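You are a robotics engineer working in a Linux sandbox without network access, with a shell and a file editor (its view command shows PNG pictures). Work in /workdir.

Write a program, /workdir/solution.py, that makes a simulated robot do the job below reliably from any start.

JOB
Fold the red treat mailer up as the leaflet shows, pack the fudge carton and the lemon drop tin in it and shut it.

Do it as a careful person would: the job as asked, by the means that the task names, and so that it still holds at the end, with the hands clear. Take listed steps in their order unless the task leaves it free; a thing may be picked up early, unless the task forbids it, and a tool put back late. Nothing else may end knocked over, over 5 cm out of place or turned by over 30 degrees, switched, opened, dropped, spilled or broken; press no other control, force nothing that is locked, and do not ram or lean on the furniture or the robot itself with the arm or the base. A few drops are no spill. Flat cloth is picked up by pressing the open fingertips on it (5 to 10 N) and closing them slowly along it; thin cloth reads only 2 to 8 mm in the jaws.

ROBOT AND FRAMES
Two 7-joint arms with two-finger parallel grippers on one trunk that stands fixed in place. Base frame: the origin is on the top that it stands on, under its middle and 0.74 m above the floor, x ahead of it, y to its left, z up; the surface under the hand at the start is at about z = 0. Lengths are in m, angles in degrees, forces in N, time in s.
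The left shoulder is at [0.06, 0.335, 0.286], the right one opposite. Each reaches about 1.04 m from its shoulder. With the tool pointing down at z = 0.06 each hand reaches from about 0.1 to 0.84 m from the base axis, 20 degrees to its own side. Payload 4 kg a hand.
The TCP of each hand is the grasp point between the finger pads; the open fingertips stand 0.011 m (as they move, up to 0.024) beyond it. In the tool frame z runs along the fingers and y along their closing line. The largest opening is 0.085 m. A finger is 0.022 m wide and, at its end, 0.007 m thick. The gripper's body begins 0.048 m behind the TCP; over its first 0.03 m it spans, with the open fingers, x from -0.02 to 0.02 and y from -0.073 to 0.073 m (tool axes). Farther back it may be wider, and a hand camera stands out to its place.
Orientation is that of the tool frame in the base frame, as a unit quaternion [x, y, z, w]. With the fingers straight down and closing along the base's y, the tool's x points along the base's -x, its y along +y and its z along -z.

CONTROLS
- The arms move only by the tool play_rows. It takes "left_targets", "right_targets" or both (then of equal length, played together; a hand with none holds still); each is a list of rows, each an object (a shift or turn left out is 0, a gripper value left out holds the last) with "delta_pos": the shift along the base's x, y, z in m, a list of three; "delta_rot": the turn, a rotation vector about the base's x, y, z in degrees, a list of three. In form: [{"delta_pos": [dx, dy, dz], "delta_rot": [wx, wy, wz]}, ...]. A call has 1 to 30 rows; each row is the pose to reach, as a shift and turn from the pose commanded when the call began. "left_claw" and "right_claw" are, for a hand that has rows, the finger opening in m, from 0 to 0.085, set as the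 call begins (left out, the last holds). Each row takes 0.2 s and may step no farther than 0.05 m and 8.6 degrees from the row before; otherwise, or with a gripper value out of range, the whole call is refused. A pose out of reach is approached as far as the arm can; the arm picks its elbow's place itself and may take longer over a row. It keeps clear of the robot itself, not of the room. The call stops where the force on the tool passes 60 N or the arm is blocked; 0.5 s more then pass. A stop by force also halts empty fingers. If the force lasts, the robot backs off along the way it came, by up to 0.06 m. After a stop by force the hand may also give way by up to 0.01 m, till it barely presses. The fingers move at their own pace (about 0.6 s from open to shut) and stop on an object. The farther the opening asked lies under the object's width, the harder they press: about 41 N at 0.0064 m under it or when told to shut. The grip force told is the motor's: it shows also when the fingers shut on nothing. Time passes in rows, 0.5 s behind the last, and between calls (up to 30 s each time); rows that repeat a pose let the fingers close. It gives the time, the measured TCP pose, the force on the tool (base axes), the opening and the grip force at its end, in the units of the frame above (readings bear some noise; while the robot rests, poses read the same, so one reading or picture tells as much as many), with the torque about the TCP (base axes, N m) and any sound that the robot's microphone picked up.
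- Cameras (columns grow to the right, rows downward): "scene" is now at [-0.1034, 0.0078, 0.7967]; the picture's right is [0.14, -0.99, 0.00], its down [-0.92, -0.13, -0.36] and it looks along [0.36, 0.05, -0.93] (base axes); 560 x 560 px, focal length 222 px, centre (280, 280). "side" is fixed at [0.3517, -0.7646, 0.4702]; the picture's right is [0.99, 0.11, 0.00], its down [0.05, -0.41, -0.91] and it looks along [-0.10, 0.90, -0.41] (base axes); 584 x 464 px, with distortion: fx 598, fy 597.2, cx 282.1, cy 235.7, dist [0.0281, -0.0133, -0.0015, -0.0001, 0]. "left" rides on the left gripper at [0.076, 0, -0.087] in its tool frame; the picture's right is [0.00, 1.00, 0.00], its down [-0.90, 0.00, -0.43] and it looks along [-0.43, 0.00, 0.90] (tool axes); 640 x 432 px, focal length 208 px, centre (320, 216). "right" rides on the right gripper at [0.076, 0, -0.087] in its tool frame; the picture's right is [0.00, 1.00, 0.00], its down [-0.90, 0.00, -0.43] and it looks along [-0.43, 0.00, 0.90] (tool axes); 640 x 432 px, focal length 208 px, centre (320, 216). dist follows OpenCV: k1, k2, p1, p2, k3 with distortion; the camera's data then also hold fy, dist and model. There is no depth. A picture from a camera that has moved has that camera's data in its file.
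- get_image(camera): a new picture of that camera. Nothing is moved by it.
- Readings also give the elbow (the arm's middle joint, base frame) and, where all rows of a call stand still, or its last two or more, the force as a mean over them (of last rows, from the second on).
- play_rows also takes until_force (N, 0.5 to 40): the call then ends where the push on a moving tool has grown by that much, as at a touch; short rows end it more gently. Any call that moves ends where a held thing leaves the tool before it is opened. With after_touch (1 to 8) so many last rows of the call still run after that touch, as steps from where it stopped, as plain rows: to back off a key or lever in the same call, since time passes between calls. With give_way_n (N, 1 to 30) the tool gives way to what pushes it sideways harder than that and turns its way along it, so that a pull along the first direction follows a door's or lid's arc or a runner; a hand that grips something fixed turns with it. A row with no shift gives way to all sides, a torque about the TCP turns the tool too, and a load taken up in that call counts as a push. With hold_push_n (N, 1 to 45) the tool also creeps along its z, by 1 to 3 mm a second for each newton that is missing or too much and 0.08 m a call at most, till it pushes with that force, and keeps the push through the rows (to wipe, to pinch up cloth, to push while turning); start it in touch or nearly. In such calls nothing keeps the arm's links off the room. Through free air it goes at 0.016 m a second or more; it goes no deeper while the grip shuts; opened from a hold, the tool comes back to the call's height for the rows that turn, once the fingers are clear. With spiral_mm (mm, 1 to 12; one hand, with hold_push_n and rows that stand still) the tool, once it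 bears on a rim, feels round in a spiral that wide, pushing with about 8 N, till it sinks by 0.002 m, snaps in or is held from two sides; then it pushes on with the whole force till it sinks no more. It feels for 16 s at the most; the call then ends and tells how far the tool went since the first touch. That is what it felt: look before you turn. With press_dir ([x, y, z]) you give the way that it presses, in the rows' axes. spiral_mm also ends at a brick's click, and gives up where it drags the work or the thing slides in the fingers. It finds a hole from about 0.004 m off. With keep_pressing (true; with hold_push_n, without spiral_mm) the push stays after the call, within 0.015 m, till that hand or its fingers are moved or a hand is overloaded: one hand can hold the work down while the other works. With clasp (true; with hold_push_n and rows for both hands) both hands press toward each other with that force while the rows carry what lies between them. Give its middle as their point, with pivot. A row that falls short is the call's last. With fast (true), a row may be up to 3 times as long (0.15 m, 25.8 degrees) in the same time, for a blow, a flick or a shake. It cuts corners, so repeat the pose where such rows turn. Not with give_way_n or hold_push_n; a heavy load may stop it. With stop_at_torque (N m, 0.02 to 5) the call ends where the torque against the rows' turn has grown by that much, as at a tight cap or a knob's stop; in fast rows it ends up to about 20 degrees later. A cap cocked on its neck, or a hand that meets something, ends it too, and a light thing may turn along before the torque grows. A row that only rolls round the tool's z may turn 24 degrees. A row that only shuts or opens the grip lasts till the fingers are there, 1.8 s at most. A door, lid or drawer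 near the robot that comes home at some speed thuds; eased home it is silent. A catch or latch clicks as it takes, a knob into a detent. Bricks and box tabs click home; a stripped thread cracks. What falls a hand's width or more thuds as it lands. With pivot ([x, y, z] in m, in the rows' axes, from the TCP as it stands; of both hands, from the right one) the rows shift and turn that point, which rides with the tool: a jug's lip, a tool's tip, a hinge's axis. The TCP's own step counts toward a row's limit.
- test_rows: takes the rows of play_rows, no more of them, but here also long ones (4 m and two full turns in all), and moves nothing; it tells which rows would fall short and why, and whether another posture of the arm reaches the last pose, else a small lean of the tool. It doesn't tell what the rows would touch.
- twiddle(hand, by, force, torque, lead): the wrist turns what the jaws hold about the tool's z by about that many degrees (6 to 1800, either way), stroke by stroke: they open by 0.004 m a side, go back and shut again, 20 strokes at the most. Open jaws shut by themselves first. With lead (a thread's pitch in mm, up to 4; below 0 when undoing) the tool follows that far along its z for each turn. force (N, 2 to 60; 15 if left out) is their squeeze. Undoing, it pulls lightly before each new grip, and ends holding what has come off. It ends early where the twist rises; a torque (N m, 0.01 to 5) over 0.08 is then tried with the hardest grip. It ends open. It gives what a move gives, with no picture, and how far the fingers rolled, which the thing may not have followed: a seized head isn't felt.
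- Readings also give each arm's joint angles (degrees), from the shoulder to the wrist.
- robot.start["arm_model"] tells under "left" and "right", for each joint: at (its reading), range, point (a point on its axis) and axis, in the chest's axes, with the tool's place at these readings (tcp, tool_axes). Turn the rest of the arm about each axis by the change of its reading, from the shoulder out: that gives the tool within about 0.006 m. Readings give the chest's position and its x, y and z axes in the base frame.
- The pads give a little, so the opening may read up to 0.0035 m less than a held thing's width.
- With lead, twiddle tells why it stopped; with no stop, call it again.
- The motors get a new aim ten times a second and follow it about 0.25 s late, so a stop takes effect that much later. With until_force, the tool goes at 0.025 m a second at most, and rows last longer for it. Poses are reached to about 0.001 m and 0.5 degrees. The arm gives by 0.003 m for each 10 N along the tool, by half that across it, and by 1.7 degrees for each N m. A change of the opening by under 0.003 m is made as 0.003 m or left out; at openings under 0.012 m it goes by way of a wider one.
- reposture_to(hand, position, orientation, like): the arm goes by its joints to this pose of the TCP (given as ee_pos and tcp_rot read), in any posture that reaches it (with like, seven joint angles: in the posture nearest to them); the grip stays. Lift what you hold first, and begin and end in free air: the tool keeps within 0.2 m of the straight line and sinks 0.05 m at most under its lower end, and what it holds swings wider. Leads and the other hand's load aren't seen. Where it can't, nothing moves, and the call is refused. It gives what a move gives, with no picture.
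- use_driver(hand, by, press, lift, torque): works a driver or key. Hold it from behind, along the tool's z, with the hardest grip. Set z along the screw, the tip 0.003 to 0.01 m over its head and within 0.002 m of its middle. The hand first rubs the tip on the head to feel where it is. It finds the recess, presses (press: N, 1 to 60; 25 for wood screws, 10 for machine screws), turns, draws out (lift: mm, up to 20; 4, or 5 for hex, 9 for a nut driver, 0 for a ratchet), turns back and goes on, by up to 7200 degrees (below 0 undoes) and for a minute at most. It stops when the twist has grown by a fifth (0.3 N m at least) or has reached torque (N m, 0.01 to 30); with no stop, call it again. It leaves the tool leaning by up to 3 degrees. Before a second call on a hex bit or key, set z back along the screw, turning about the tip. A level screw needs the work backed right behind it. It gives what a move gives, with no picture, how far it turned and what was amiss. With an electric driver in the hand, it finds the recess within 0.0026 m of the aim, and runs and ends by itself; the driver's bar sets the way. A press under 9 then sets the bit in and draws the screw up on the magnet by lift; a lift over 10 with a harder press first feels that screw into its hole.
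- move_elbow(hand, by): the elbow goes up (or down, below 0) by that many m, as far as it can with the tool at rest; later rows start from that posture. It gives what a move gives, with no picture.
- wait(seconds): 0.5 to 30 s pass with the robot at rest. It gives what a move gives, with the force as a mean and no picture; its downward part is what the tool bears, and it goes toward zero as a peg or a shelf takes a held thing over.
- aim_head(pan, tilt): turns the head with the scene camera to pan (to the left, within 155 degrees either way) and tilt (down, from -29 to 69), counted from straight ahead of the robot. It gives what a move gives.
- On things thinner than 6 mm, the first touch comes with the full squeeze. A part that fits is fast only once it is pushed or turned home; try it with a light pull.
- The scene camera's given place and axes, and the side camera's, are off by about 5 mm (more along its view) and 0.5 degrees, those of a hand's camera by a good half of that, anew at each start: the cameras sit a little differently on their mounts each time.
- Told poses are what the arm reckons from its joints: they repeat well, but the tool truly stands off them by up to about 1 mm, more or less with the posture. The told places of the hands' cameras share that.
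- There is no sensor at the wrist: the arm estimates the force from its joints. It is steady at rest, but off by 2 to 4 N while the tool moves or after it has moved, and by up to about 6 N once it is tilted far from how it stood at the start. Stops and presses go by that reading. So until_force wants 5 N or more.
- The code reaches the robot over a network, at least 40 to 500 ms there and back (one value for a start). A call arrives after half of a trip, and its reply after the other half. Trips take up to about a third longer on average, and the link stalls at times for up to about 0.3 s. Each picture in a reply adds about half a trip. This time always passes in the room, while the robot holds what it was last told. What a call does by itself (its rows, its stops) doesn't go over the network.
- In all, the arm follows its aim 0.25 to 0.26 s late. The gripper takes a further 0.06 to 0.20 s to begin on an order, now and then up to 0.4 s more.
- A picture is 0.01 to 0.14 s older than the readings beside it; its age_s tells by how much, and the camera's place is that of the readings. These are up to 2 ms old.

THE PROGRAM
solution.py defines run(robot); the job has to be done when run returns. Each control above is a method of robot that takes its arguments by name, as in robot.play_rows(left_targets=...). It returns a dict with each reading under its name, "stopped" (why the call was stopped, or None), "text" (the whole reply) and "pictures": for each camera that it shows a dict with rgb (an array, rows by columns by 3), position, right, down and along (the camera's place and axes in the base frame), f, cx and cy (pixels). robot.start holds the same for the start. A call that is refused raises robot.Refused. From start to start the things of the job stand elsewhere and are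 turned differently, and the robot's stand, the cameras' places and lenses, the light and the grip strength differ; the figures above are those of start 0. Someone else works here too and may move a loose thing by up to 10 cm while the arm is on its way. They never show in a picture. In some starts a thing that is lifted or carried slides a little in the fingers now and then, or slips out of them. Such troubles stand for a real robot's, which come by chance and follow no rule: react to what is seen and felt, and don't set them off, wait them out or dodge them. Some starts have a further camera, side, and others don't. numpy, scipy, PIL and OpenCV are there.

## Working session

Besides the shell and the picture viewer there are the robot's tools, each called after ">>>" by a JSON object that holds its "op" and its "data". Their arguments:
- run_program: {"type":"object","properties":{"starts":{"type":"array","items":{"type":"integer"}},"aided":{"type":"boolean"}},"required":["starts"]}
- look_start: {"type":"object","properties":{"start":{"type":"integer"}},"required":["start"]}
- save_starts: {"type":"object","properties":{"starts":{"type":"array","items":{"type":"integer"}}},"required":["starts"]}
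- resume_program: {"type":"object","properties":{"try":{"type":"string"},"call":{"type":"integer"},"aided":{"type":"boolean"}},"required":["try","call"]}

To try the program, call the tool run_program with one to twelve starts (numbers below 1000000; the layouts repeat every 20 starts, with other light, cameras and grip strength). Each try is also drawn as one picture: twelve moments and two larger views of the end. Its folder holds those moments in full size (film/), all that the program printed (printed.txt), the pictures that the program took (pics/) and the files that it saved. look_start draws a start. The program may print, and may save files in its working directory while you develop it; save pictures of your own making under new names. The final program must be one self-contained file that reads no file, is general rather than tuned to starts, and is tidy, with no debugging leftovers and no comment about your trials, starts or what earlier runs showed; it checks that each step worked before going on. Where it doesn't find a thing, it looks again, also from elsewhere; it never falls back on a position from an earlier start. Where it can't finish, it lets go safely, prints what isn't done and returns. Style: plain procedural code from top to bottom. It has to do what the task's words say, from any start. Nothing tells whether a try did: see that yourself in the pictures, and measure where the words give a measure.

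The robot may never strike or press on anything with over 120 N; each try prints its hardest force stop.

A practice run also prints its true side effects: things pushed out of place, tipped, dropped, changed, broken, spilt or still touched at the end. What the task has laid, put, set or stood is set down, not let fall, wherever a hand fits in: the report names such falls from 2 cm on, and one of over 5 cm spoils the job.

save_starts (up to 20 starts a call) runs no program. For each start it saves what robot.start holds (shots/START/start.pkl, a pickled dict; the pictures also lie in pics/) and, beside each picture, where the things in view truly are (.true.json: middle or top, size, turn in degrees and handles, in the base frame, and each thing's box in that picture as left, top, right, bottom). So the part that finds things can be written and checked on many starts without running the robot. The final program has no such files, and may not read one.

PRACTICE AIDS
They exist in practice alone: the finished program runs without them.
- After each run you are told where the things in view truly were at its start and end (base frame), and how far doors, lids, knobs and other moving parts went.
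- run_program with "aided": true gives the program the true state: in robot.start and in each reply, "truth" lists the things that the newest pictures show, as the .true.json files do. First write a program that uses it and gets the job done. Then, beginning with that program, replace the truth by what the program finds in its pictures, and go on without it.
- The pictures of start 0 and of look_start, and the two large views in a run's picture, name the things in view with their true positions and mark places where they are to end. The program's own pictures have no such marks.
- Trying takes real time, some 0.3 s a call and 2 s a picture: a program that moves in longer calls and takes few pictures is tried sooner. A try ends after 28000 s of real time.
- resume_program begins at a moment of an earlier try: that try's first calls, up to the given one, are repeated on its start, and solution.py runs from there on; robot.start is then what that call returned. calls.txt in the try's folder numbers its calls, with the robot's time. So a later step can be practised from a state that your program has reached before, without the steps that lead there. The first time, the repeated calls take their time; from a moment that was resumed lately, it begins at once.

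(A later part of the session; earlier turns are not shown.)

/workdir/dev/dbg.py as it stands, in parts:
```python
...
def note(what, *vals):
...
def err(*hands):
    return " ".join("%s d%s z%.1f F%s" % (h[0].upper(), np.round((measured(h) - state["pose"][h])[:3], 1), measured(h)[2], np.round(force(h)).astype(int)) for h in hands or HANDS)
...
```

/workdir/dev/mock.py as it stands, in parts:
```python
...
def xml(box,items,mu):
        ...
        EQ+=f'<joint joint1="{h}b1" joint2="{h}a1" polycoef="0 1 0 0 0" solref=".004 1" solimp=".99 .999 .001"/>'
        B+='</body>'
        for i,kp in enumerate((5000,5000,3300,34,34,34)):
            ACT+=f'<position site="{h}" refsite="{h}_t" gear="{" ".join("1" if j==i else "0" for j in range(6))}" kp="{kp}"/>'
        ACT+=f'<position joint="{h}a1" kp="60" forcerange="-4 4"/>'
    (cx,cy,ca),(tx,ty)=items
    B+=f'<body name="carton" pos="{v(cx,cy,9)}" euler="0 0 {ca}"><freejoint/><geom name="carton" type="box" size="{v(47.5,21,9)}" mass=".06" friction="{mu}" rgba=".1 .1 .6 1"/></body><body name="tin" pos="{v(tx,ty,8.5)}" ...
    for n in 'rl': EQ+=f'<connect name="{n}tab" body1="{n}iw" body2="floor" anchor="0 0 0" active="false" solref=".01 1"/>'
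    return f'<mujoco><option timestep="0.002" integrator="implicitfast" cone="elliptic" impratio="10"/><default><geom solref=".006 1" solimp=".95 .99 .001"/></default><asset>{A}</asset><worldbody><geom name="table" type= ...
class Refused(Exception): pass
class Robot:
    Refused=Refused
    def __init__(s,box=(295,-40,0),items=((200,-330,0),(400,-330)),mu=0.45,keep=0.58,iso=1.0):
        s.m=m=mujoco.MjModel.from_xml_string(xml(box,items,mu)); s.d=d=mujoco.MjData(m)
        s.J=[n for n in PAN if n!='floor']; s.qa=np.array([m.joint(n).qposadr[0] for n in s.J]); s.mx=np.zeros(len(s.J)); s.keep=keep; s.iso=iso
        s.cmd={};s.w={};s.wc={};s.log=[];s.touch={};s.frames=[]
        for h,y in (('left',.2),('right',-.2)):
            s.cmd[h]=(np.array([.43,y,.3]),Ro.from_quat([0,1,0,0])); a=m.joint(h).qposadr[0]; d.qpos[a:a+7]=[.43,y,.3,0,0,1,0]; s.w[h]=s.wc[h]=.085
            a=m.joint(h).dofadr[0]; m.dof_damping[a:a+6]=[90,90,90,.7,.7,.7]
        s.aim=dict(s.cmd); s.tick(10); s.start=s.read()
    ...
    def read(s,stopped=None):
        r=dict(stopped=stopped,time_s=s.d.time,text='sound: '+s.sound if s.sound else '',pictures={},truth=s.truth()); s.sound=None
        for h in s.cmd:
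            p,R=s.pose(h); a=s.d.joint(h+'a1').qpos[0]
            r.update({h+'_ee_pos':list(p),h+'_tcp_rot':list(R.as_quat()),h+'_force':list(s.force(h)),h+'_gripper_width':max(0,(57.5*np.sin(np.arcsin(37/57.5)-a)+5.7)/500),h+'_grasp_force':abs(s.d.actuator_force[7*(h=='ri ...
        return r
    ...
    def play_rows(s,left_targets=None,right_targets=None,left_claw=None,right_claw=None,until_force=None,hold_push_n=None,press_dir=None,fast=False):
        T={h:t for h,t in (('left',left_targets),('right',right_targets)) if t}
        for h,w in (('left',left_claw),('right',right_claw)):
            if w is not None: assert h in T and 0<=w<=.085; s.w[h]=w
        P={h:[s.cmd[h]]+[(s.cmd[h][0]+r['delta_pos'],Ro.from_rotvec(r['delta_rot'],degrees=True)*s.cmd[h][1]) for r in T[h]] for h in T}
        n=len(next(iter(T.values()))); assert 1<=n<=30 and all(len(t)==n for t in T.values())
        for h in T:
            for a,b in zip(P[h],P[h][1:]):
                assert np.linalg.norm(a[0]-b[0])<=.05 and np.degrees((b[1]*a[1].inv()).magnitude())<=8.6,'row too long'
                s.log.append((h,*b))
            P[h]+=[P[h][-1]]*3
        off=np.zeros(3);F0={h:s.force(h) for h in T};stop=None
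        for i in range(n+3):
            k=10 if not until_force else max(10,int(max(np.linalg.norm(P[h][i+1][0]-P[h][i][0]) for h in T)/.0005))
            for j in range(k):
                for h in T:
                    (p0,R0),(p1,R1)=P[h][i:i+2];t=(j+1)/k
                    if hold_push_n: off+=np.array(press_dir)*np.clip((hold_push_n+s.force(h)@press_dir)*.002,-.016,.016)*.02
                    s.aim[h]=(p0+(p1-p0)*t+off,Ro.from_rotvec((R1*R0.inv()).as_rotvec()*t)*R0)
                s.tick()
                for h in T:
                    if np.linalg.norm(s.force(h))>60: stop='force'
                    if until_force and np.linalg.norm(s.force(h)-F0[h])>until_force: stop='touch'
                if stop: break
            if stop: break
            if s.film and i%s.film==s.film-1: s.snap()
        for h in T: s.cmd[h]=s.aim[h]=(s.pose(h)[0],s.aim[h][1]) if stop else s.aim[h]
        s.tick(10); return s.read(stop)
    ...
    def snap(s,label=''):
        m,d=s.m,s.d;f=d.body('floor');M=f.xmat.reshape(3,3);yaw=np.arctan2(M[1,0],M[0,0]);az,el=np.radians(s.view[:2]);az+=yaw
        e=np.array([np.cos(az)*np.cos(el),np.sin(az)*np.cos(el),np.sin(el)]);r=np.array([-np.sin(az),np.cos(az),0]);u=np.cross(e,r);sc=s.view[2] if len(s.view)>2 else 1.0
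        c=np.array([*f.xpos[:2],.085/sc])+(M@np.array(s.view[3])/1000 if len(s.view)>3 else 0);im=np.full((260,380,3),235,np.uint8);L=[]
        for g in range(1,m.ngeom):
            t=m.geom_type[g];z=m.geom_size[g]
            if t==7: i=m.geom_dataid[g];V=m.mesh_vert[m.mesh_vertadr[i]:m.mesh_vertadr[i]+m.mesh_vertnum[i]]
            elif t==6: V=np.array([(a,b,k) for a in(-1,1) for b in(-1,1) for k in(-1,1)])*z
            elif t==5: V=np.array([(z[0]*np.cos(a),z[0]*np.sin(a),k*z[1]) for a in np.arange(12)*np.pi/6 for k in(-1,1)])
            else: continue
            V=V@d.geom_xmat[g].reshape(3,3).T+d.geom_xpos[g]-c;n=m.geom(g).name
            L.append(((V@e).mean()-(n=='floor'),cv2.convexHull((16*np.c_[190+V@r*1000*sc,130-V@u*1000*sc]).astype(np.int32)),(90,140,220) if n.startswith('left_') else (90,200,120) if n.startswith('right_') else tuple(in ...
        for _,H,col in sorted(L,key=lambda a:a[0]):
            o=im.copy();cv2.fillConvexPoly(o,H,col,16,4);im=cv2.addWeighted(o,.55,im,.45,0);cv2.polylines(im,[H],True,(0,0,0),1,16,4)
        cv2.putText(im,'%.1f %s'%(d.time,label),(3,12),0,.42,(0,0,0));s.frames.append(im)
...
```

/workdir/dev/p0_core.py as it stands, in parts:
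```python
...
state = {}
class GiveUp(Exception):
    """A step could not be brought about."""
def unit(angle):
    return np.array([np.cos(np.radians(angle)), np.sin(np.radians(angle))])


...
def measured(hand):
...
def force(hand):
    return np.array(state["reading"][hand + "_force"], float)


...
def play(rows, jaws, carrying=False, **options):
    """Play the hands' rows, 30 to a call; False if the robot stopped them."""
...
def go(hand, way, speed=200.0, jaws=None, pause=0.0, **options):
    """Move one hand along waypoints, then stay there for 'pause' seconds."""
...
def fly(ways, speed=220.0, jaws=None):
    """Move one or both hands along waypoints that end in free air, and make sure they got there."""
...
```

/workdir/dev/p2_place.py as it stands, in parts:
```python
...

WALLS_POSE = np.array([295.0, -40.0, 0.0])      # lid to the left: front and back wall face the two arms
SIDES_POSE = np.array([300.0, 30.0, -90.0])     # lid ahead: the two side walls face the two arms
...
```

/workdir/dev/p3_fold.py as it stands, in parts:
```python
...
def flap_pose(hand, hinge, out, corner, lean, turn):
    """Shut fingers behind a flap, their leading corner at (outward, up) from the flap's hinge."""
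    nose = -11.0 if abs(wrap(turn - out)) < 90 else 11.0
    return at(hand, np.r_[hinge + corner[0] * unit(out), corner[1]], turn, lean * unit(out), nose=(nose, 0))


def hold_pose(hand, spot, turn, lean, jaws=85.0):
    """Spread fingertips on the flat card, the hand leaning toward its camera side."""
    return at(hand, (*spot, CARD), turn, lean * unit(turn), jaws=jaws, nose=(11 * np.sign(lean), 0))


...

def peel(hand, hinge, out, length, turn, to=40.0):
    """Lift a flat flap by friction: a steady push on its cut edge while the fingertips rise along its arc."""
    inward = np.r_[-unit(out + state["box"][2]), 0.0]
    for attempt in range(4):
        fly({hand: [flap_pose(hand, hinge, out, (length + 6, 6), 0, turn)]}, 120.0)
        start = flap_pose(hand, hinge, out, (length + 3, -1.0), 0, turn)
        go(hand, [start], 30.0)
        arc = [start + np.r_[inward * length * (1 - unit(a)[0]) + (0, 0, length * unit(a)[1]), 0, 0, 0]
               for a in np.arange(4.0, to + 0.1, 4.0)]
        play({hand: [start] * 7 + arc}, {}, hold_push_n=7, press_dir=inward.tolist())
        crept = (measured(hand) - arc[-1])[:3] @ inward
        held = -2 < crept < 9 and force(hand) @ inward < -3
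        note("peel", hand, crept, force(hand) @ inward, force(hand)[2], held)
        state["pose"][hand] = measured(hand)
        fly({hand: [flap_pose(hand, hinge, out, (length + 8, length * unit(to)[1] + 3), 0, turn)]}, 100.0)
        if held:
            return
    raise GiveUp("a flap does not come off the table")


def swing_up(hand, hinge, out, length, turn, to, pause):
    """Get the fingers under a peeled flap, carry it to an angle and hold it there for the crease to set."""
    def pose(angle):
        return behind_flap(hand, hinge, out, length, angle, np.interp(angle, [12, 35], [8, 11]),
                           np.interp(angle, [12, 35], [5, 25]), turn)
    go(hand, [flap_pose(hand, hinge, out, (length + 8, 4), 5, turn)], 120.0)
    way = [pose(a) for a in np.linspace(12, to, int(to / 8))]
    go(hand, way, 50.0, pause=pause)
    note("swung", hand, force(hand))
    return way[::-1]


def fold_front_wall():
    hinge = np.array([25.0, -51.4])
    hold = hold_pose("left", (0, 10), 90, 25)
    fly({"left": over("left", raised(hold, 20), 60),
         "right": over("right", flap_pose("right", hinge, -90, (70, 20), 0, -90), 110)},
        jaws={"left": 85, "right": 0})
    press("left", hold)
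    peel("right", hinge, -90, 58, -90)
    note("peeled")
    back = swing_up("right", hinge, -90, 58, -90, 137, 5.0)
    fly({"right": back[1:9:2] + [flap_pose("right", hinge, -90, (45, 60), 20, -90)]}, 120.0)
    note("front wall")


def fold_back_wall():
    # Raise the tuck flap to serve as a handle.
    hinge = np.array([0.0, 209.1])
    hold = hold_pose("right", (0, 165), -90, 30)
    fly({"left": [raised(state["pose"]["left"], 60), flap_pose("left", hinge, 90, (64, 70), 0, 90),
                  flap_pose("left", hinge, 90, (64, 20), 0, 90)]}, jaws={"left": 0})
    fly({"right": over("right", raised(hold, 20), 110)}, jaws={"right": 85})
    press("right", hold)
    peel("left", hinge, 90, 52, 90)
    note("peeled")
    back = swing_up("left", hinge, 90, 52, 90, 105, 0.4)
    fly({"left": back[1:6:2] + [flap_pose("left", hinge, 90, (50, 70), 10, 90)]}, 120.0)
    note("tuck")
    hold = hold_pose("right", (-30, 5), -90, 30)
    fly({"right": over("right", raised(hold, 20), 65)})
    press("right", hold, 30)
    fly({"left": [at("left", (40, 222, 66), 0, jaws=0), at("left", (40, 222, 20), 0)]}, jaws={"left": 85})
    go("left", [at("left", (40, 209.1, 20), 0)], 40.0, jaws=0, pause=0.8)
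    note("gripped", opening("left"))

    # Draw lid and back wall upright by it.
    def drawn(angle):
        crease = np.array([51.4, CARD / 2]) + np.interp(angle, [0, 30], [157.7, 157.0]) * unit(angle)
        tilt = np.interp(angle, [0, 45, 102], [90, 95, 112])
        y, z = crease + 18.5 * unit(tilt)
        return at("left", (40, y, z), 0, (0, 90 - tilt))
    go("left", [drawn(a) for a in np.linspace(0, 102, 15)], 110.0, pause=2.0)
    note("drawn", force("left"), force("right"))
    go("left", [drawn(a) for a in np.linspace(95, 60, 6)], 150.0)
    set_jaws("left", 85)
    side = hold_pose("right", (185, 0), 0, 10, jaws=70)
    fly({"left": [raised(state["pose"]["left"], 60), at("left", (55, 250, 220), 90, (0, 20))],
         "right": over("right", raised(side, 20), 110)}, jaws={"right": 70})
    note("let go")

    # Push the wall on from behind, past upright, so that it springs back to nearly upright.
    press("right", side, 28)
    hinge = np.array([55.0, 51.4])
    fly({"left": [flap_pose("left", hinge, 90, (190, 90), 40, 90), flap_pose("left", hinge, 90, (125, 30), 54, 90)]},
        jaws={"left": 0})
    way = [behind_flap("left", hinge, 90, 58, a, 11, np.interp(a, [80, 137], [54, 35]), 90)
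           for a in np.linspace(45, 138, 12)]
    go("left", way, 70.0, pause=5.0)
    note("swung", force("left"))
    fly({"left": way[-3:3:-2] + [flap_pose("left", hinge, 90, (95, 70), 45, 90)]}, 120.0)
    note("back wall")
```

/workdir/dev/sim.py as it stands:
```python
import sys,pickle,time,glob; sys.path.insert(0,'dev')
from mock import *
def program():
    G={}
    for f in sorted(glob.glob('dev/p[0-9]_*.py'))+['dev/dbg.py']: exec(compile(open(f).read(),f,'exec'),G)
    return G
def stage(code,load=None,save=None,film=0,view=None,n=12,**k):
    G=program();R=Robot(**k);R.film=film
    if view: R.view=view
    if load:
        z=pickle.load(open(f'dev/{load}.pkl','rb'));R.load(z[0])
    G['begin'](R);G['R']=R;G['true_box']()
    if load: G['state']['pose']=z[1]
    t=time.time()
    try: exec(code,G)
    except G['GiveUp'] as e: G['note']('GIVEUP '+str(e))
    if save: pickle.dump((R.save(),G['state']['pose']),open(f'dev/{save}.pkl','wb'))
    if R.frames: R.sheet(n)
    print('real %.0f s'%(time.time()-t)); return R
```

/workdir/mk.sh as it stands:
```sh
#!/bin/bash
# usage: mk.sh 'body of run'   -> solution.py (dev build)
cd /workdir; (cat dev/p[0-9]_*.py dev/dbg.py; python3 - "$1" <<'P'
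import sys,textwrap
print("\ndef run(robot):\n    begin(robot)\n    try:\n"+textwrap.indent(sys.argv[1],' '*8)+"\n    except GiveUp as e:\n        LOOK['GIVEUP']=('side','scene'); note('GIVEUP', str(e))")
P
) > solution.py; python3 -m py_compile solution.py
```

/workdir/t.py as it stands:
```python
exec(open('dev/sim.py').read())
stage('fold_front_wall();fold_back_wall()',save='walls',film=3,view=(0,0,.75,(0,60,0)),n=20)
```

```bash
cd /workdir; python3 - <<'E'
s=open('dev/p3_fold.py').read()
a=s.index("def peel(");b=s.index("def swing_up")
s=s[:a]+'''def peel(hand, hinge, out, length, turn, to=36.0):
    """Lift a flat flap by friction: a steady push on its cut edge while the fingertips rise along its arc."""
    inward = np.r_[-unit(out + state["box"][2]), 0.0]
    for height, push in ((0.3, 7), (0.0, 10), (0.8, 9), (-0.5, 12)):
        fly({hand: [flap_pose(hand, hinge, out, (length + 6, 6), 0, turn)]}, 120.0)
        start = flap_pose(hand, hinge, out, (length + 3, height), 0, turn)
        go(hand, [start], 30.0)
        note("down", err(hand))
        arc = [start + np.r_[inward * length * (1 - unit(a)[0]) + (0, 0, length * unit(a)[1]), 0, 0, 0]
               for a in np.r_[1, 2, 4, np.arange(6.0, to + 0.1, 3.0)]]
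        play({hand: [start] * 9 + arc}, {}, hold_push_n=push, press_dir=inward.tolist())
        crept = (measured(hand) - arc[-1])[:3] @ inward
        held = -2 < crept < 9 and force(hand) @ inward < -3
        note("peel", err(hand), crept, held)
        state["pose"][hand] = measured(hand)
        fly({hand: [flap_pose(hand, hinge, out, (length + 8, length * unit(to)[1] + 3), 0, turn)]}, 100.0)
        if held:
            return
    raise GiveUp("a flap does not come off the table")


'''+s[b:]
open('dev/p3_fold.py','w').write(s)
E
./mk.sh 'for k in ("shoved","peel","peeled","swung","front wall","tuck","gripped","drawn","let go","back wall"): LOOK[k]=("side",)
state["box"]=np.array([360.,-87,-29])
while not np.allclose(state["box"],WALLS_POSE): shove_blank()
true_box(("side",))
fold_front_wall(); true_box(("side",)); fold_back_wall()'
```

```text
(no output)
```

>>> {"op": "resume_program", "data": {"try": "015_start13", "call": 3, "aided": true}}

```text
start 13: the program ran to its end; ended at 103 s after 55 calls; force stops 0; side effects: treat box lid is still touched; picture: runs/018_start13/film.png
truly, at the start (base frame, m): red treat mailer middle [0.36, -0.087, 0.002], turned -29.0 degrees; fudge carton middle [0.44, -0.376, 0.009], turned -93.0 degrees; red treat mailer inside top [0.362, -0.084, 0.003], turned -29.0 degrees; lemon drop tin middle [0.256, -0.338, 0.009], turned -63.0 degrees; red treat mailer back wall middle [0.399, -0.017, 0.002], turned to -0.0 degrees (shut 90.0, open 0.0); red treat mailer front wall middle [0.321, -0.157, 0.002], turned to 0.0 degrees (shut 90.0, open 0.0); red treat mailer left back ear middle [0.3, 0.037, 0.002], turned to 0.0 degrees (shut 90.0, open 0.0); red treat mailer left outer wall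 middle [0.253, -0.027, 0.002], turned to -0.0 degrees (shut 90.0, open 0.0); red treat mailer right back ear middle [0.497, -0.073, 0.002], turned to 0.0 degrees (shut 90.0, open 0.0); red treat mailer lid middle [0.438, 0.052, 0.002], turned to -0.0 degrees (shut 90.0, open 0.0); red treat mailer right outer wall middle [0.467, -0.147, 0.002], turned to -0.0 degrees (shut 90.0, open 0.0); red treat mailer left wall top middle [0.225, -0.011, 0.002], turned to -0.0 degrees (shut 90.0, open 0.0); red treat mailer left front ear middle [0.223, -0.101, 0.002], turned to -0.0 degrees (shut 90.0, open 0.0); red treat mailer left lid wing middle [0.348, 0.103, 0.002], turned to 0.0 degrees (shut 90.0, open 0.0); red treat mailer right front ear middle [0.419, -0.211, 0.002], turned to -0.0 degrees (shut 90.0, open 0.0); red treat mailer right wall top middle [0.495, -0.163, 0.002], turned to -0.0 degrees (shut 90.0, open 0.0)
truly, at the end (base frame, m): red treat mailer middle [0.294, -0.037, 0.002], turned 1.0 degrees; fudge carton middle [0.44, -0.376, 0.009], turned -93.0 degrees; red treat mailer inside top [0.294, -0.033, 0.003], turned 1.0 degrees; lemon drop tin middle [0.256, -0.338, 0.009], turned -63.0 degrees; red treat mailer lid middle [0.293, 0.122, 0.002], turned to 0.0 degrees (shut 90.0, open 0.0); red treat mailer tuck flap middle [0.292, 0.196, 0.009], turned to 17.5 degrees (shut 90.0, open 0.0); red treat mailer back wall middle [0.293, 0.044, 0.002], turned to -0.0 degrees (shut 90.0, open 0.0); red treat mailer left lid wing middle [0.189, 0.122, 0.002], turned to 0.1 degrees (shut 90.0, open 0.0); red treat mailer right lid wing middle [0.396, 0.124, 0.002], turned to 0.1 degrees (shut 90.0, open 0.0); red treat mailer left back ear middle [0.181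, 0.041, 0.002], turned to 0.1 degrees (shut 90.0, open 0.0); red treat mailer right back ear middle [0.406, 0.043, 0.002], turned to 0.1 degrees (shut 90.0, open 0.0); red treat mailer left outer wall middle [0.172, -0.038, 0.002], turned to 0.0 degrees (shut 90.0, open 0.0); red treat mailer right outer wall middle [0.417, -0.036, 0.002], turned to 0.0 degrees (shut 90.0, open 0.0); red treat mailer front wall middle [0.295, -0.095, 0.03], turned to 77.8 degrees (shut 90.0, open 0.0); red treat mailer left wall top middle [0.139, -0.039, 0.002], turned to 0.0 degrees (shut 90.0, open 0.0); red treat mailer right wall top middle [0.449, -0.036, 0.002], turned to 0.0 degrees (shut 90.0, open 0.0)
truly, parts that move: red treat mailer back wall turns from 90 (shut) to 0 (open) degrees: -0 at the start, -0 to -0 on the way, -0 at the end; red treat mailer front wall turns from 90 (shut) to 0 (open) degrees: 0 at the start, 0 to 134.4 on the way, 77.8 at the end; red treat mailer left back ear turns from 90 (shut) to 0 (open) degrees: 0 at the start, 0 to 0.1 on the way, 0.1 at the end; red treat mailer left outer wall turns from 90 (shut) to 0 (open) degrees: -0 at the start, -0 to -0 on the way, 0 at the end; red treat mailer right back ear turns from 90 (shut) to 0 (open) degrees: 0 at the start, 0 to 0.1 on the way, 0.1 at the end; red treat mailer lid turns from 90 (shut) to 0 (open) degrees: -0 at the start, -0 to -0 on the way, 0 at the end; red treat mailer right outer wall turns from 90 (shut) to 0 (open) degrees: -0 at the start, -0 to -0 on the way, 0 at the end; red treat mailer left wall top turns from 90 (shut) to 0 (open) degrees: -0 at the start, -0 to -0 on the way, 0 at the end
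  12 cage 13 {'left': (-137, 53, 0, (9, 9)), 'right': (137, -53, 0, (9, 9))} [295. -40.   0.] | elb L[ 4 59] R[-21  61] q7 3 -66
  18 shoved L d[-0.3 -0.   0.2] z76.4 F[ 0  0 -1] R d[-0.5 -0.9  0.1] z76.3 F[ 1 -1  1] | off -1.0 2.0 0.0 tilt 0  | elb L[ 7 61] R[-18  63] q7 -29 -56
  25 press left 9.0 18.8 -1.0 | elb L[ 2 56] R[-21  65] q7 -40 -107
  26 down R d[-0.2 -0.7 -0. ] z24.3 F[ 1 -2  2] | elb L[ 2 56] R[-19  64] q7 -40 -107
  32 peel R d[ 0.1 14.1  0.6] z59.0 F[ 1 -2  0] 14.1 False | off 0.0 0.0 0.0 tilt 0  | elb L[ 2 56] R[-19  66] q7 -40 -112
  35 down R d[0.  0.  0.1] z24.1 F[ 2 -1  3] | elb L[ 2 56] R[-19  64] q7 -40 -105
  40 peel R d[0.3 9.3 0.3] z58.4 F[ 0 -2  1] 9.3 False | off 0.0 0.0 0.0 tilt 0 fw=2 | elb L[ 2 56] R[-19  66] q7 -40 -110
  43 down R d[-0.7  0.1 -0.5] z24.3 F[2 0 2] | elb L[ 2 56] R[-19  64] q7 -40 -104
  48 peel R d[-1.6  2.2 -2.5] z56.4 F[ 4 -6 -1] 2.2 True | off 0.0 0.0 0.0 tilt 0 fw=34 | elb L[ 2 56] R[-19  65] q7 -40 -109
  50 peeled  | off 0.0 0.0 0.0 tilt 0 fw=11 | elb L[ 2 56] R[-21  66] q7 -40 -105
  60 swung right [ 0.4 -3.6  4.5] | off 0.0 1.0 1.0 tilt 0 fw=134 | elb L[ 2 56] R[-35  62] q7 -40 -85
  62 front wall  | off 0.0 1.0 1.0 tilt 0 fw=78 | elb L[ 2 56] R[-36  66] q7 -40 -83
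  69 press right 9.0 20.4 -0.6 | elb L[11 62] R[-18  56] q7 -34 -101
  71 down L d[-0.6  0.1 -0. ] z24.3 F[0 0 0] | elb L[ 9 60] R[-18  56] q7 -29 -101
  76 peel L d[  0.1 -17.2   0.2] z55.1 F[ 2  0 -1] 17.2 False | off 0.0 0.0 0.0 tilt 0 fw=78 | elb L[ 9 62] R[-18  56] q7 -49 -101
  79 down L d[ 0.3  0.8 -0.1] z23.9 F[-1  0  0] | elb L[10 60] R[-18  56] q7 -29 -101
  84 peel L d[ 0.  -5.1  0. ] z54.6 F[2 1 1] 5.1 False | off 0.0 0.0 0.0 tilt 0 fw=78 tf=6 | elb L[11 63] R[-18  56] q7 -47 -101
  87 down L d[ 0.6  0.3 -0.8] z24.0 F[-1  0  1] | elb L[11 61] R[-18  56] q7 -31 -101
  92 peel L d[-0.4 -5.8 -1.2] z54.2 F[1 4 0] 5.8 True | off 0.0 0.0 0.0 tilt 0 fw=78 tf=42 | elb L[11 63] R[-18  56] q7 -49 -101
  94 peeled  | off 0.0 0.0 0.0 tilt 0 fw=78 tf=17 | elb L[13 63] R[-18  56] q7 -43 -101
     > stopped in row 3 (left hand): the arm was blocked (upper arm on someth
 103 GIVEUP the left hand was stopped: stopped in row 3 (left hand): the arm was blocked (upper arm on something outside); the commanded pose is now the measured one | off 0.0 0.0 0.0 tilt 0 fw=78 tf=18 | elb L[38 64] R[-18  56] q7 -169 -101
```

```bash
cd /workdir
python3 - <<'E'
s=open('dev/mock.py').read()
s=s.replace("                s.log.append((h,*b))","""                w=1000*b[0]+b[1].apply([0,0,-310]);dd=np.linalg.norm(w-(60,335 if h=='left' else -335,286))
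                if dd<260: k=(h+'_wrist','HOLE');s.touch[k]=max(s.touch.get(k,0),261-dd)
                if abs(w[1])>355: k=(h+'_wrist','WIDE');s.touch[k]=max(s.touch.get(k,0),abs(w[1])-354)""")
s=s.replace("box=(295,-40,0)","box=(285,-105,0)").replace("((200,-330,0),(400,-330))","((200,-360,0),(400,-360))")
s=s.replace("""friction="{mu}"/>{B}""","""friction="{mu}"/><geom name="LEAFLET" type="box" size=".002 .5 .16" pos=".621 0 .13" euler="0 35 0" contype="1" conaffinity="6" rgba="1 1 1 1"/><geom name="POST" type="box" size=".05 .025 .045" pos=".025 0 .045" contype="1" conaffinity="6" rgba="1 1 1 1"/>{B}""").replace("for g in range(1,m.ngeom)","for g in range(3,m.ngeom)")
open('dev/mock.py','w').write(s)
s=open('dev/p2_place.py').read()
s=s.replace("[295.0, -40.0, 0.0])  ","[285.0, -105.0, 0.0]) ")
open('dev/p2_place.py','w').write(s)
s=open('dev/p3_fold.py').read()
a=s.index("    for height, push in");b=s.index("        crept =")
s=s[:a]+'''    for push in (9, 10, 11, 12, 12):
        fly({hand: [flap_pose(hand, hinge, out, (length + 5, 6), 0, turn)]}, 120.0)
        go(hand, [flap_pose(hand, hinge, out, (length + 5, -0.3), 0, turn)], 30.0)
        start = flap_pose(hand, hinge, out, (length, -0.3), 0, turn)
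        arc = [start + np.r_[inward * length * (1 - unit(a)[0]) + (0, 0, length * unit(a)[1]), 0, 0, 0]
               for a in np.r_[1, 2, 4, np.arange(6.0, to + 0.1, 3.0)]]
        play({hand: [start] * 11 + arc}, {}, hold_push_n=push, press_dir=inward.tolist())
'''+s[b:]
s=s.replace("held = -2 < crept < 9 and","held = -5 < crept < 7 and")
s=s.replace("np.array([25.0, -51.4])","np.array([50.0, -51.4])").replace('hold_pose("left", (0, 10)','hold_pose("left", (25, 10)')
s=s.replace("np.array([0.0, 209.1])","np.array([45.0, 209.1])").replace('hold_pose("right", (0, 165)','hold_pose("right", (20, 165)')
s=s.replace('hold_pose("right", (-30, 5)','hold_pose("right", (36, 5)').replace("(40, 222","(-30, 222").replace("(40, 209.1","(-30, 209.1").replace("(40, y, z)","(-30, y, z)")
s=s.replace('hold_pose("right", (185, 0), 0, 10, jaws=70)','hold_pose("right", (193, 0), 0, 0, jaws=70)')
s=s.replace("np.array([55.0, 51.4])","np.array([60.0, 51.4])")
open('dev/p3_fold.py','w').write(s)
E
python3 t.py | grep -v "^ *[0-9]* press" | cut -c1-170 | grep -v "touch $" | tail -n 22
```

```text
      touch Rpada~lid:9 Rpadb~lid:9
  49 peel L d[ 0.1 -2.1  1.2] z55.5 F[0 7 4] 2.1 True | off -1.1 0.2 0.1 tilt 0 fw=79 tf=41
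      touch Rpada~lid:9 Rpadb~lid:9 Lpada~tf:5 Lpadb~tf:4
  50 peeled  | off -1.1 0.3 0.1 tilt 0 fw=79 tf=16
      touch Rpada~lid:9 Rpadb~lid:9 Lpada~tf:2 Lpadb~tf:2
  55 swung left [0.  4.  0.3] | off -1.5 -0.2 0.0 tilt 0 fw=79 tf=106
      touch Rpada~lid:9 Rpadb~lid:9 Lpada~tf:2 Lpadb~tf:2
  57 tuck  | off -1.6 -0.1 -0.1 tilt 0 fw=79 tf=56
      touch Rpada~lid:9 Rpadb~lid:9 Lpada~tf:1 Lpadb~tf:1
      touch Rpada~lid:6 Rpadb~lid:6
  66 gripped 2.3 | off -1.5 -0.9 0.0 tilt 0 fw=79 tf=90
      touch Lpadb~tf:31 Lpada~tf:20
  72 drawn [-0.6  4.3  2.4] [ 0.3 -3.2 38.2] | off -1.4 -1.4 0.1 tilt 0 bw=79 fw=79 lid=35 tf=-3
      touch Lpada~tf:80 Lpadb~tf:80 Rwrist~left_vis:3
  80 let go  | off -1.5 -0.5 0.2 tilt 0 bw=39 fw=79 lid=12 tf=46
      touch Lpada~tf:72 Lpadb~tf:33 Rwrist~left_vis:2
      touch Rpada~riw:5 Rpadb~riw:5
  94 swung [-0.4  3.7  5.4] | off -1.3 -8.0 2.2 tilt 0 bw=133 fw=79 lbe=-8 lid=16 rbe=-8 riw=2 rwt=-3 tf=46
      touch Lwrist~WIDE:5 Rpada~riw:7 Rpadb~riw:8 Lback~tf:1 Lpada~bw:5 Lpadb~bw:3
  97 back wall  | off -1.3 -8.2 2.3 tilt 0 bw=79 fw=79 lid=14 riw=2 rwt=-3 tf=46
      touch Lpada~bw:4 Lpadb~bw:1 Rpada~riw:7 Rpadb~riw:7
real 13 s
```

```bash
cd /workdir; sed -i 's/\[0, 45, 102\], \[90, 95, 112\]/[0, 45, 96], [90, 94, 103]/; s/np.linspace(0, 102, 15)/np.linspace(0, 96, 15)/; s/np.linspace(95, 60, 6)/np.linspace(90, 56, 6)/' dev/p3_fold.py
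./mk.sh 'for k in ("shoved","peel","swung","front wall","tuck","gripped","drawn","let go","back wall"): LOOK[k]=("side",)
state["box"]=np.array([360.,-87,-29])
while not np.allclose(state["box"],WALLS_POSE): shove_blank()
true_box(("side",))
fold_front_wall(); true_box(("side",)); fold_back_wall()'; sed -i '/note("press"/d' dev/p0_core.py solution.py
```

```text
(no output)
```

>>> {"op": "resume_program", "data": {"try": "015_start13", "call": 3, "aided": true}}

```text
start 13: the program ran to its end; ended at 120 s after 58 calls; force stops 0; side effects: treat box right inner is still touched; picture: runs/019_start13/film.png
truly, at the start (base frame, m): red treat mailer middle [0.36, -0.087, 0.002], turned -29.0 degrees; fudge carton middle [0.44, -0.376, 0.009], turned -93.0 degrees; red treat mailer inside top [0.362, -0.084, 0.003], turned -29.0 degrees; lemon drop tin middle [0.256, -0.338, 0.009], turned -63.0 degrees; red treat mailer back wall middle [0.399, -0.017, 0.002], turned to -0.0 degrees (shut 90.0, open 0.0); red treat mailer front wall middle [0.321, -0.157, 0.002], turned to 0.0 degrees (shut 90.0, open 0.0); red treat mailer left back ear middle [0.3, 0.037, 0.002], turned to 0.0 degrees (shut 90.0, open 0.0); red treat mailer left outer wall middle [0.253, -0.027, 0.002], turned to -0.0 degrees (shut 90.0, open 0.0); red treat mailer right back ear middle [0.497, -0.073, 0.002], turned to 0.0 degrees (shut 90.0, open 0.0); red treat mailer lid middle [0.438, 0.052, 0.002], turned to -0.0 degrees (shut 90.0, open 0.0); red treat mailer right outer wall middle [0.467, -0.147, 0.002], turned to -0.0 degrees (shut 90.0, open 0.0); red treat mailer left wall top middle [0.225, -0.011, 0.002], turned to -0.0 degrees (shut 90.0, open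 0.0); red treat mailer left front ear middle [0.223, -0.101, 0.002], turned to -0.0 degrees (shut 90.0, open 0.0); red treat mailer left lid wing middle [0.348, 0.103, 0.002], turned to 0.0 degrees (shut 90.0, open 0.0); red treat mailer right front ear middle [0.419, -0.211, 0.002], turned to -0.0 degrees (shut 90.0, open 0.0); red treat mailer right wall top middle [0.495, -0.163, 0.002], turned to -0.0 degrees (shut 90.0, open 0.0)
truly, at the end (base frame, m): red treat mailer middle [0.289, -0.105, 0.002], turned -2.0 degrees; fudge carton middle [0.44, -0.376, 0.009], turned -93.0 degrees; red treat mailer inside top [0.289, -0.101, 0.003], turned -2.0 degrees; lemon drop tin middle [0.256, -0.338, 0.009], turned -63.0 degrees; red treat mailer right inner wall middle [0.475, -0.111, 0.001], turned to 0.6 degrees (shut 90.0, open 0.0); red treat mailer right wall top middle [0.444, -0.11, 0.002], turned to -0.5 degrees (shut 90.0, open 0.0); red treat mailer right outer wall middle [0.411, -0.109, 0.002], turned to -0.0 degrees (shut 90.0, open 0.0); red treat mailer right back ear middle [0.403, -0.051, 0.028], turned to -0.5 degrees (shut 90.0, open 0.0); red treat mailer right lid wing middle [0.395, -0.032, 0.107], turned to 0.1 degrees (shut 90.0, open 0.0); red treat mailer right front ear middle [0.398, -0.188, 0.002], turned to 0.0 degrees (shut 90.0, open 0.0); red treat mailer lid middle [0.292, -0.028, 0.107], turned to 1.0 degrees (shut 90.0, open 0.0); red treat mailer back wall middle [0.291, -0.046, 0.03], turned to 76.0 degrees (shut 90.0, open 0.0); red treat mailer tuck flap middle [0.292, -0.027, 0.179], turned to 35.2 degrees (shut 90.0, open 0.0); red treat mailer left lid wing middle [0.189, -0.024, 0.107], turned to 0.1 degrees (shut 90.0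, open 0.0); red treat mailer front wall middle [0.286, -0.185, 0.002], turned to 0.1 degrees (shut 90.0, open 0.0); red treat mailer left back ear middle [0.179, -0.043, 0.028], turned to -0.5 degrees (shut 90.0, open 0.0)
truly, parts that move: red treat mailer back wall turns from 90 (shut) to 0 (open) degrees: -0 at the start, -0 to 134.6 on the way, 76 at the end; red treat mailer front wall turns from 90 (shut) to 0 (open) degrees: 0 at the start, 0 to 0.1 on the way, 0.1 at the end; red treat mailer left back ear turns from 90 (shut) to 0 (open) degrees: 0 at the start, -0.5 to 0 on the way, -0.5 at the end; red treat mailer left outer wall turns from 90 (shut) to 0 (open) degrees: -0 at the start, -0 to -0 on the way, 0 at the end; red treat mailer right back ear turns from 90 (shut) to 0 (open) degrees: 0 at the start, -0.5 to 0.1 on the way, -0.5 at the end; red treat mailer lid turns from 90 (shut) to 0 (open) degrees: -0 at the start, -0 to 6.9 on the way, 1 at the end; red treat mailer right outer wall turns from 90 (shut) to 0 (open) degrees: -0 at the start, -0 to -0 on the way, -0 at the end; red treat mailer left wall top turns from 90 (shut) to 0 (open) degrees: -0 at the start, -0 to -0 on the way, 0 at the end
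  12 cage 16 {'left': (-82, 202, -90, (9, 9)), 'right': (137, -53, 0, (9, 9))} [ 285. -105.    0.] | elb L[13 61] R[-21  61] q7 92 -66
  19 shoved L d[-0.4 -0.8  0.3] z76.5 F[ 2  0 -1] R d[ 0.3 -0.2  0.3] z76.5 F[ 1 -2  1] | off 4.0 2.0 -2.0 tilt 0  | elb L[14 66] R[-22  64] q7 55 -53
  35 peel R d[-0.2  6.3 -0.1] z57.7 F[ 1 -3 -1] 6.3 True | off 0.0 0.0 0.0 tilt 0  | elb L[ 2 56] R[-23  66] q7 -53 -100
  36 peeled  | elb L[ 2 56] R[-25  66] q7 -53 -96
  47 swung right [ 1.4 -1.6  1.8] | off 0.0 0.0 0.0 tilt 0  | elb L[ 2 56] R[-40  62] q7 -53 -67
  49 front wall  | off 0.0 0.0 0.0 tilt 0  | elb L[ 2 56] R[-40  66] q7 -53 -66
  63 peel L d[ -1.1 -11.8   0.4] z54.7 F[ 0  1 -1] 11.9 False | off 0.0 0.0 0.0 tilt 0  | elb L[ 7 60] R[-25  55] q7 -64 -88
  72 peel L d[ 0.7  0.1 -0.9] z53.4 F[ 2  6 -2] -0.1 True | off 0.0 0.0 0.0 tilt 0 tf=36 | elb L[ 7 60] R[-25  55] q7 -64 -88
  73 peeled  | elb L[ 9 61] R[-25  55] q7 -59 -88
  78 swung left [0.4 4.7 1.4] | off 0.0 0.0 0.0 tilt 0 tf=103 | elb L[19 63] R[-25  55] q7 -27 -88
  80 tuck  | off 0.0 0.0 0.0 tilt 0 tf=52 | elb L[16 66] R[-25  55] q7 -55 -88
  88 gripped 3.0 | off 0.0 0.0 0.0 tilt 0 tf=90 | elb L[13 65] R[-42  54] q7 -9 -78
  94 drawn [-1.5  1.   2.8] [-0.6 -2.9 27.9] | off 0.0 0.0 0.0 tilt 0 bw=92 lid=7 tf=5 | elb L[ 7 62] R[-42  54] q7 -47 -78
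 103 let go  | off 0.0 0.0 0.0 tilt 0 bw=44 tf=35 | elb L[27 70] R[-27  59] q7 -75 -49
 118 swung [0.7 3.4 0.9] | off 0.1 -2.0 0.0 tilt 0 bw=135 tf=35 | elb L[15 60] R[-26  57] q7 -31 -51
 120 back wall  | off 0.1 -2.0 0.0 tilt 0 bw=76 tf=35 | elb L[24 61] R[-26  57] q7 -9 -51
```

```bash
cd /workdir
sed -n 8,22p runs/019_start13/calls.txt | tr '\n' ';'
./mk.sh 'true_box(("side",)); print(state["box"])
hand,hinge,out,length,turn="right",np.array([50,-51.4]),-90,58,-90
hold=hold_pose("left",(25,-10),90,25)
fly({"left": over("left", raised(hold, 20), 60),"right": over("right", flap_pose("right", hinge, -90, (70, 20), 0, -90), 110)},jaws={"left": 85, "right": 0})
press("left",hold,38)
inward = np.r_[-unit(out + state["box"][2]), 0.0]
def trial(push,h,ramp,rise,lean=0):
    P=lambda l,z: flap_pose(hand, hinge, out, (l, z), lean, turn)
    fly({hand:[P(length+5,6)]},120.)
    go(hand,[P(length+5,h)],30.)
    start=P(length,h)
    arc=[P(length*unit(np.degrees(z/length))[0]-ramp*min(z/2,1),h+z) for z in rise]
    if push>0: play({hand:[start]*9+arc},{},hold_push_n=push,press_dir=inward.tolist())
    else:
        arc=[p+np.r_[-0.15*push*inward,0,0,0] for p in [start]*3+arc]; play({hand:[start]+arc},{})
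    e=err(hand); state["pose"][hand]=measured(hand)
    T=true_now(); m=T["red treat mailer"]
    print(push,h,ramp,len(rise),lean,e,"fw",T["fw"]["now"],m["centre"])
    fly({hand:[P(length+8,12)]},100.)
slow=[.5,1,2,3,5,7,9]; fast=[4,9]
for a in [(9,-.3,0,[0]),(16,-.3,0,[0]),(9,-.3,0,slow),(9,-.3,0,fast),(14,-.3,0,slow),(14,-.3,0,fast),(20,-.3,0,slow),(20,-.3,0,fast),(9,-.3,1.5,slow),(14,-.3,1.5,fast),(14,-2,0,slow),(14,-2,0,fast),(-15,-.3,0,slow),(-15,-.3,0,fast),(-25,-.3,0,slow),(-25,-.3,0,fast),(14,-.3,0,slow,-10),(14,-.3,0,fast,-10)]: trial(*a)'
```

```text
8 19.8 s get_image;9 26.0 s play_rows;10 27.4 s play_rows;11 28.1 s play_rows;12 28.9 s play_rows;13 29.8 s play_rows;14 35.4 s play_rows;15 35.4 s get_image;16 36.4 s play_rows;17 37.4 s play_rows;18 44.0 s play_rows;19 47.0 s play_rows;20 47.1 s get_image;21 48.9 s play_rows;22 48.9 s get_image;
```

>>> {"op": "resume_program", "data": {"try": "019_start13", "call": 7, "aided": true}}

```text
start 13: the program ran to its end; ended at 142 s after 111 calls; force stops 0; side effects: treat box is still touched; picture: runs/020_start13/film.png
truly, at the start (base frame, m): red treat mailer middle [0.36, -0.087, 0.002], turned -29.0 degrees; fudge carton middle [0.44, -0.376, 0.009], turned -93.0 degrees; red treat mailer inside top [0.362, -0.084, 0.003], turned -29.0 degrees; lemon drop tin middle [0.256, -0.338, 0.009], turned -63.0 degrees; red treat mailer back wall middle [0.399, -0.017, 0.002], turned to -0.0 degrees (shut 90.0, open 0.0); red treat mailer front wall middle [0.321, -0.157, 0.002], turned to 0.0 degrees (shut 90.0, open 0.0); red treat mailer left back ear middle [0.3, 0.037, 0.002], turned to 0.0 degrees (shut 90.0, open 0.0); red treat mailer left outer wall middle [0.253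, -0.027, 0.002], turned to -0.0 degrees (shut 90.0, open 0.0); red treat mailer right back ear middle [0.497, -0.073, 0.002], turned to 0.0 degrees (shut 90.0, open 0.0); red treat mailer lid middle [0.438, 0.052, 0.002], turned to -0.0 degrees (shut 90.0, open 0.0); red treat mailer right outer wall middle [0.467, -0.147, 0.002], turned to -0.0 degrees (shut 90.0, open 0.0); red treat mailer left wall top middle [0.225, -0.011, 0.002], turned to -0.0 degrees (shut 90.0, open 0.0); red treat mailer left front ear middle [0.223, -0.101, 0.002], turned to -0.0 degrees (shut 90.0, open 0.0); red treat mailer left lid wing middle [0.348, 0.103, 0.002], turned to 0.0 degrees (shut 90.0, open 0.0); red treat mailer right front ear middle [0.419, -0.211, 0.002], turned to -0.0 degrees (shut 90.0, open 0.0); red treat mailer right wall top middle [0.495, -0.163, 0.002], turned to -0.0 degrees (shut 90.0, open 0.0)
truly, at the end (base frame, m): red treat mailer middle [0.29, -0.103, 0.002], turned -2.0 degrees; fudge carton middle [0.44, -0.376, 0.009], turned -93.0 degrees; red treat mailer inside top [0.29, -0.099, 0.003], turned -2.0 degrees; lemon drop tin middle [0.256, -0.338, 0.009], turned -63.0 degrees; red treat mailer front wall middle [0.287, -0.184, 0.002], turned to 0.0 degrees (shut 90.0, open 0.0); red treat mailer right front ear middle [0.4, -0.187, 0.002], turned to 0.0 degrees (shut 90.0, open 0.0); red treat mailer right outer wall middle [0.413, -0.108, 0.002], turned to 0.1 degrees (shut 90.0, open 0.0); red treat mailer back wall middle [0.293, -0.023, 0.002], turned to 0.0 degrees (shut 90.0, open 0.0); red treat mailer right back ear middle [0.405, -0.029, 0.002], turned to 0.0 degrees (shut 90.0, open 0.0); red treat mailer right wall top middle [0.445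, -0.109, 0.002], turned to 0.1 degrees (shut 90.0, open 0.0); red treat mailer left outer wall middle [0.168, -0.099, 0.002], turned to 0.0 degrees (shut 90.0, open 0.0); red treat mailer left front ear middle [0.175, -0.178, 0.002], turned to 0.0 degrees (shut 90.0, open 0.0); red treat mailer right inner wall middle [0.476, -0.11, 0.002], turned to 0.0 degrees (shut 90.0, open 0.0); red treat mailer left back ear middle [0.181, -0.02, 0.002], turned to 0.0 degrees (shut 90.0, open 0.0); red treat mailer lid middle [0.296, 0.056, 0.002], turned to -0.0 degrees (shut 90.0, open 0.0); red treat mailer left wall top middle [0.135, -0.098, 0.002], turned to 0.0 degrees (shut 90.0, open 0.0)
truly, parts that move: red treat mailer back wall turns from 90 (shut) to 0 (open) degrees: -0 at the start, -0 to -0 on the way, 0 at the end; red treat mailer front wall turns from 90 (shut) to 0 (open) degrees: 0 at the start, 0 to 8.1 on the way, 0 at the end; red treat mailer left back ear turns from 90 (shut) to 0 (open) degrees: 0 at the start, 0 to 0 on the way, 0 at the end; red treat mailer left outer wall turns from 90 (shut) to 0 (open) degrees: -0 at the start, -0 to -0 on the way, 0 at the end; red treat mailer right back ear turns from 90 (shut) to 0 (open) degrees: 0 at the start, 0 to 0 on the way, 0 at the end; red treat mailer lid turns from 90 (shut) to 0 (open) degrees: -0 at the start, -0 to -0 on the way, -0 at the end; red treat mailer right outer wall turns from 90 (shut) to 0 (open) degrees: -0 at the start, -0 to 0.1 on the way, 0.1 at the end; red treat mailer left wall top turns from 90 (shut) to 0 (open) degrees: -0 at the start, -0 to -0 on the way, 0 at the end
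[ 289. -103.   -2.]
9 -0.3 0 1 0 R d[0.6 0.2 0.8] z24.5 F[ 1 -8  3] fw 0.0 [0.289, -0.103, 0.002]
16 -0.3 0 1 0 R d[-0.4  0.5  0.5] z24.2 F[  1 -17   6] fw 0.7 [0.289, -0.103, 0.002]
9 -0.3 0 7 0 R d[-0.2 -0.1 -0.4] z32.3 F[ 2 -9  0] fw 8.0 [0.289, -0.103, 0.002]
9 -0.3 0 2 0 R d[ 0.  -0.1 -1. ] z31.7 F[ 4 -6 -2] fw 7.6 [0.289, -0.103, 0.002]
14 -0.3 0 7 0 R d[-0.1  0.1 -1.8] z30.9 F[  1 -13  -1] fw 7.0 [0.289, -0.103, 0.002]
14 -0.3 0 2 0 R d[-0.3  0.1 -1.5] z31.2 F[  2 -14  -1] fw 6.9 [0.29, -0.103, 0.002]
20 -0.3 0 7 0 R d[ 0.2  0.3 -1.4] z31.3 F[  3 -18   0] fw 7.1 [0.29, -0.103, 0.002]
20 -0.3 0 2 0 R d[ 0.   0.8 -1.1] z31.6 F[  3 -19   0] fw 7.1 [0.29, -0.103, 0.002]
9 -0.3 1.5 7 0 R d[ 0.5 -1.1 -0.8] z31.9 F[ 3 -8 -2] fw 7.7 [0.29, -0.103, 0.002]
14 -0.3 1.5 2 0 R d[ 0.1 -0.8 -1.1] z31.6 F[  3 -15   0] fw 7.4 [0.29, -0.103, 0.002]
14 -2 0 7 0 R d[ 0.6  0.3 -1.4] z29.6 F[  4 -13  -3] fw 5.6 [0.29, -0.103, 0.002]
14 -2 0 2 0 R d[ 0.   0.5 -0.7] z30.3 F[  3 -12  -1] fw 6.2 [0.29, -0.103, 0.002]
-15 -0.3 0 7 0 R d[ 0.4 -2.3 -1.4] z31.3 F[ 0 -6  0] fw 7.3 [0.29, -0.103, 0.002]
-15 -0.3 0 2 0 R d[ 0.2 -0.3  0.1] z32.8 F[0 0 1] fw 0.7 [0.29, -0.103, 0.002]
-25 -0.3 0 7 0 R d[-0.4 -3.7 -1. ] z31.7 F[ 3 -8  0] fw 8.1 [0.29, -0.103, 0.002]
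-25 -0.3 0 2 0 R d[-0.  -3.9 -1.2] z31.5 F[ 3 -8 -1] fw 7.3 [0.29, -0.103, 0.002]
14 -0.3 0 7 -10 R d[ 0.8 -0.2 -1.2] z33.1 F[  4 -12   0] fw 7.4 [0.29, -0.103, 0.002]
14 -0.3 0 2 -10 R d[ 0.4 -0.2 -0.9] z33.4 F[  5 -12   0] fw 7.4 [0.29, -0.103, 0.002]
```

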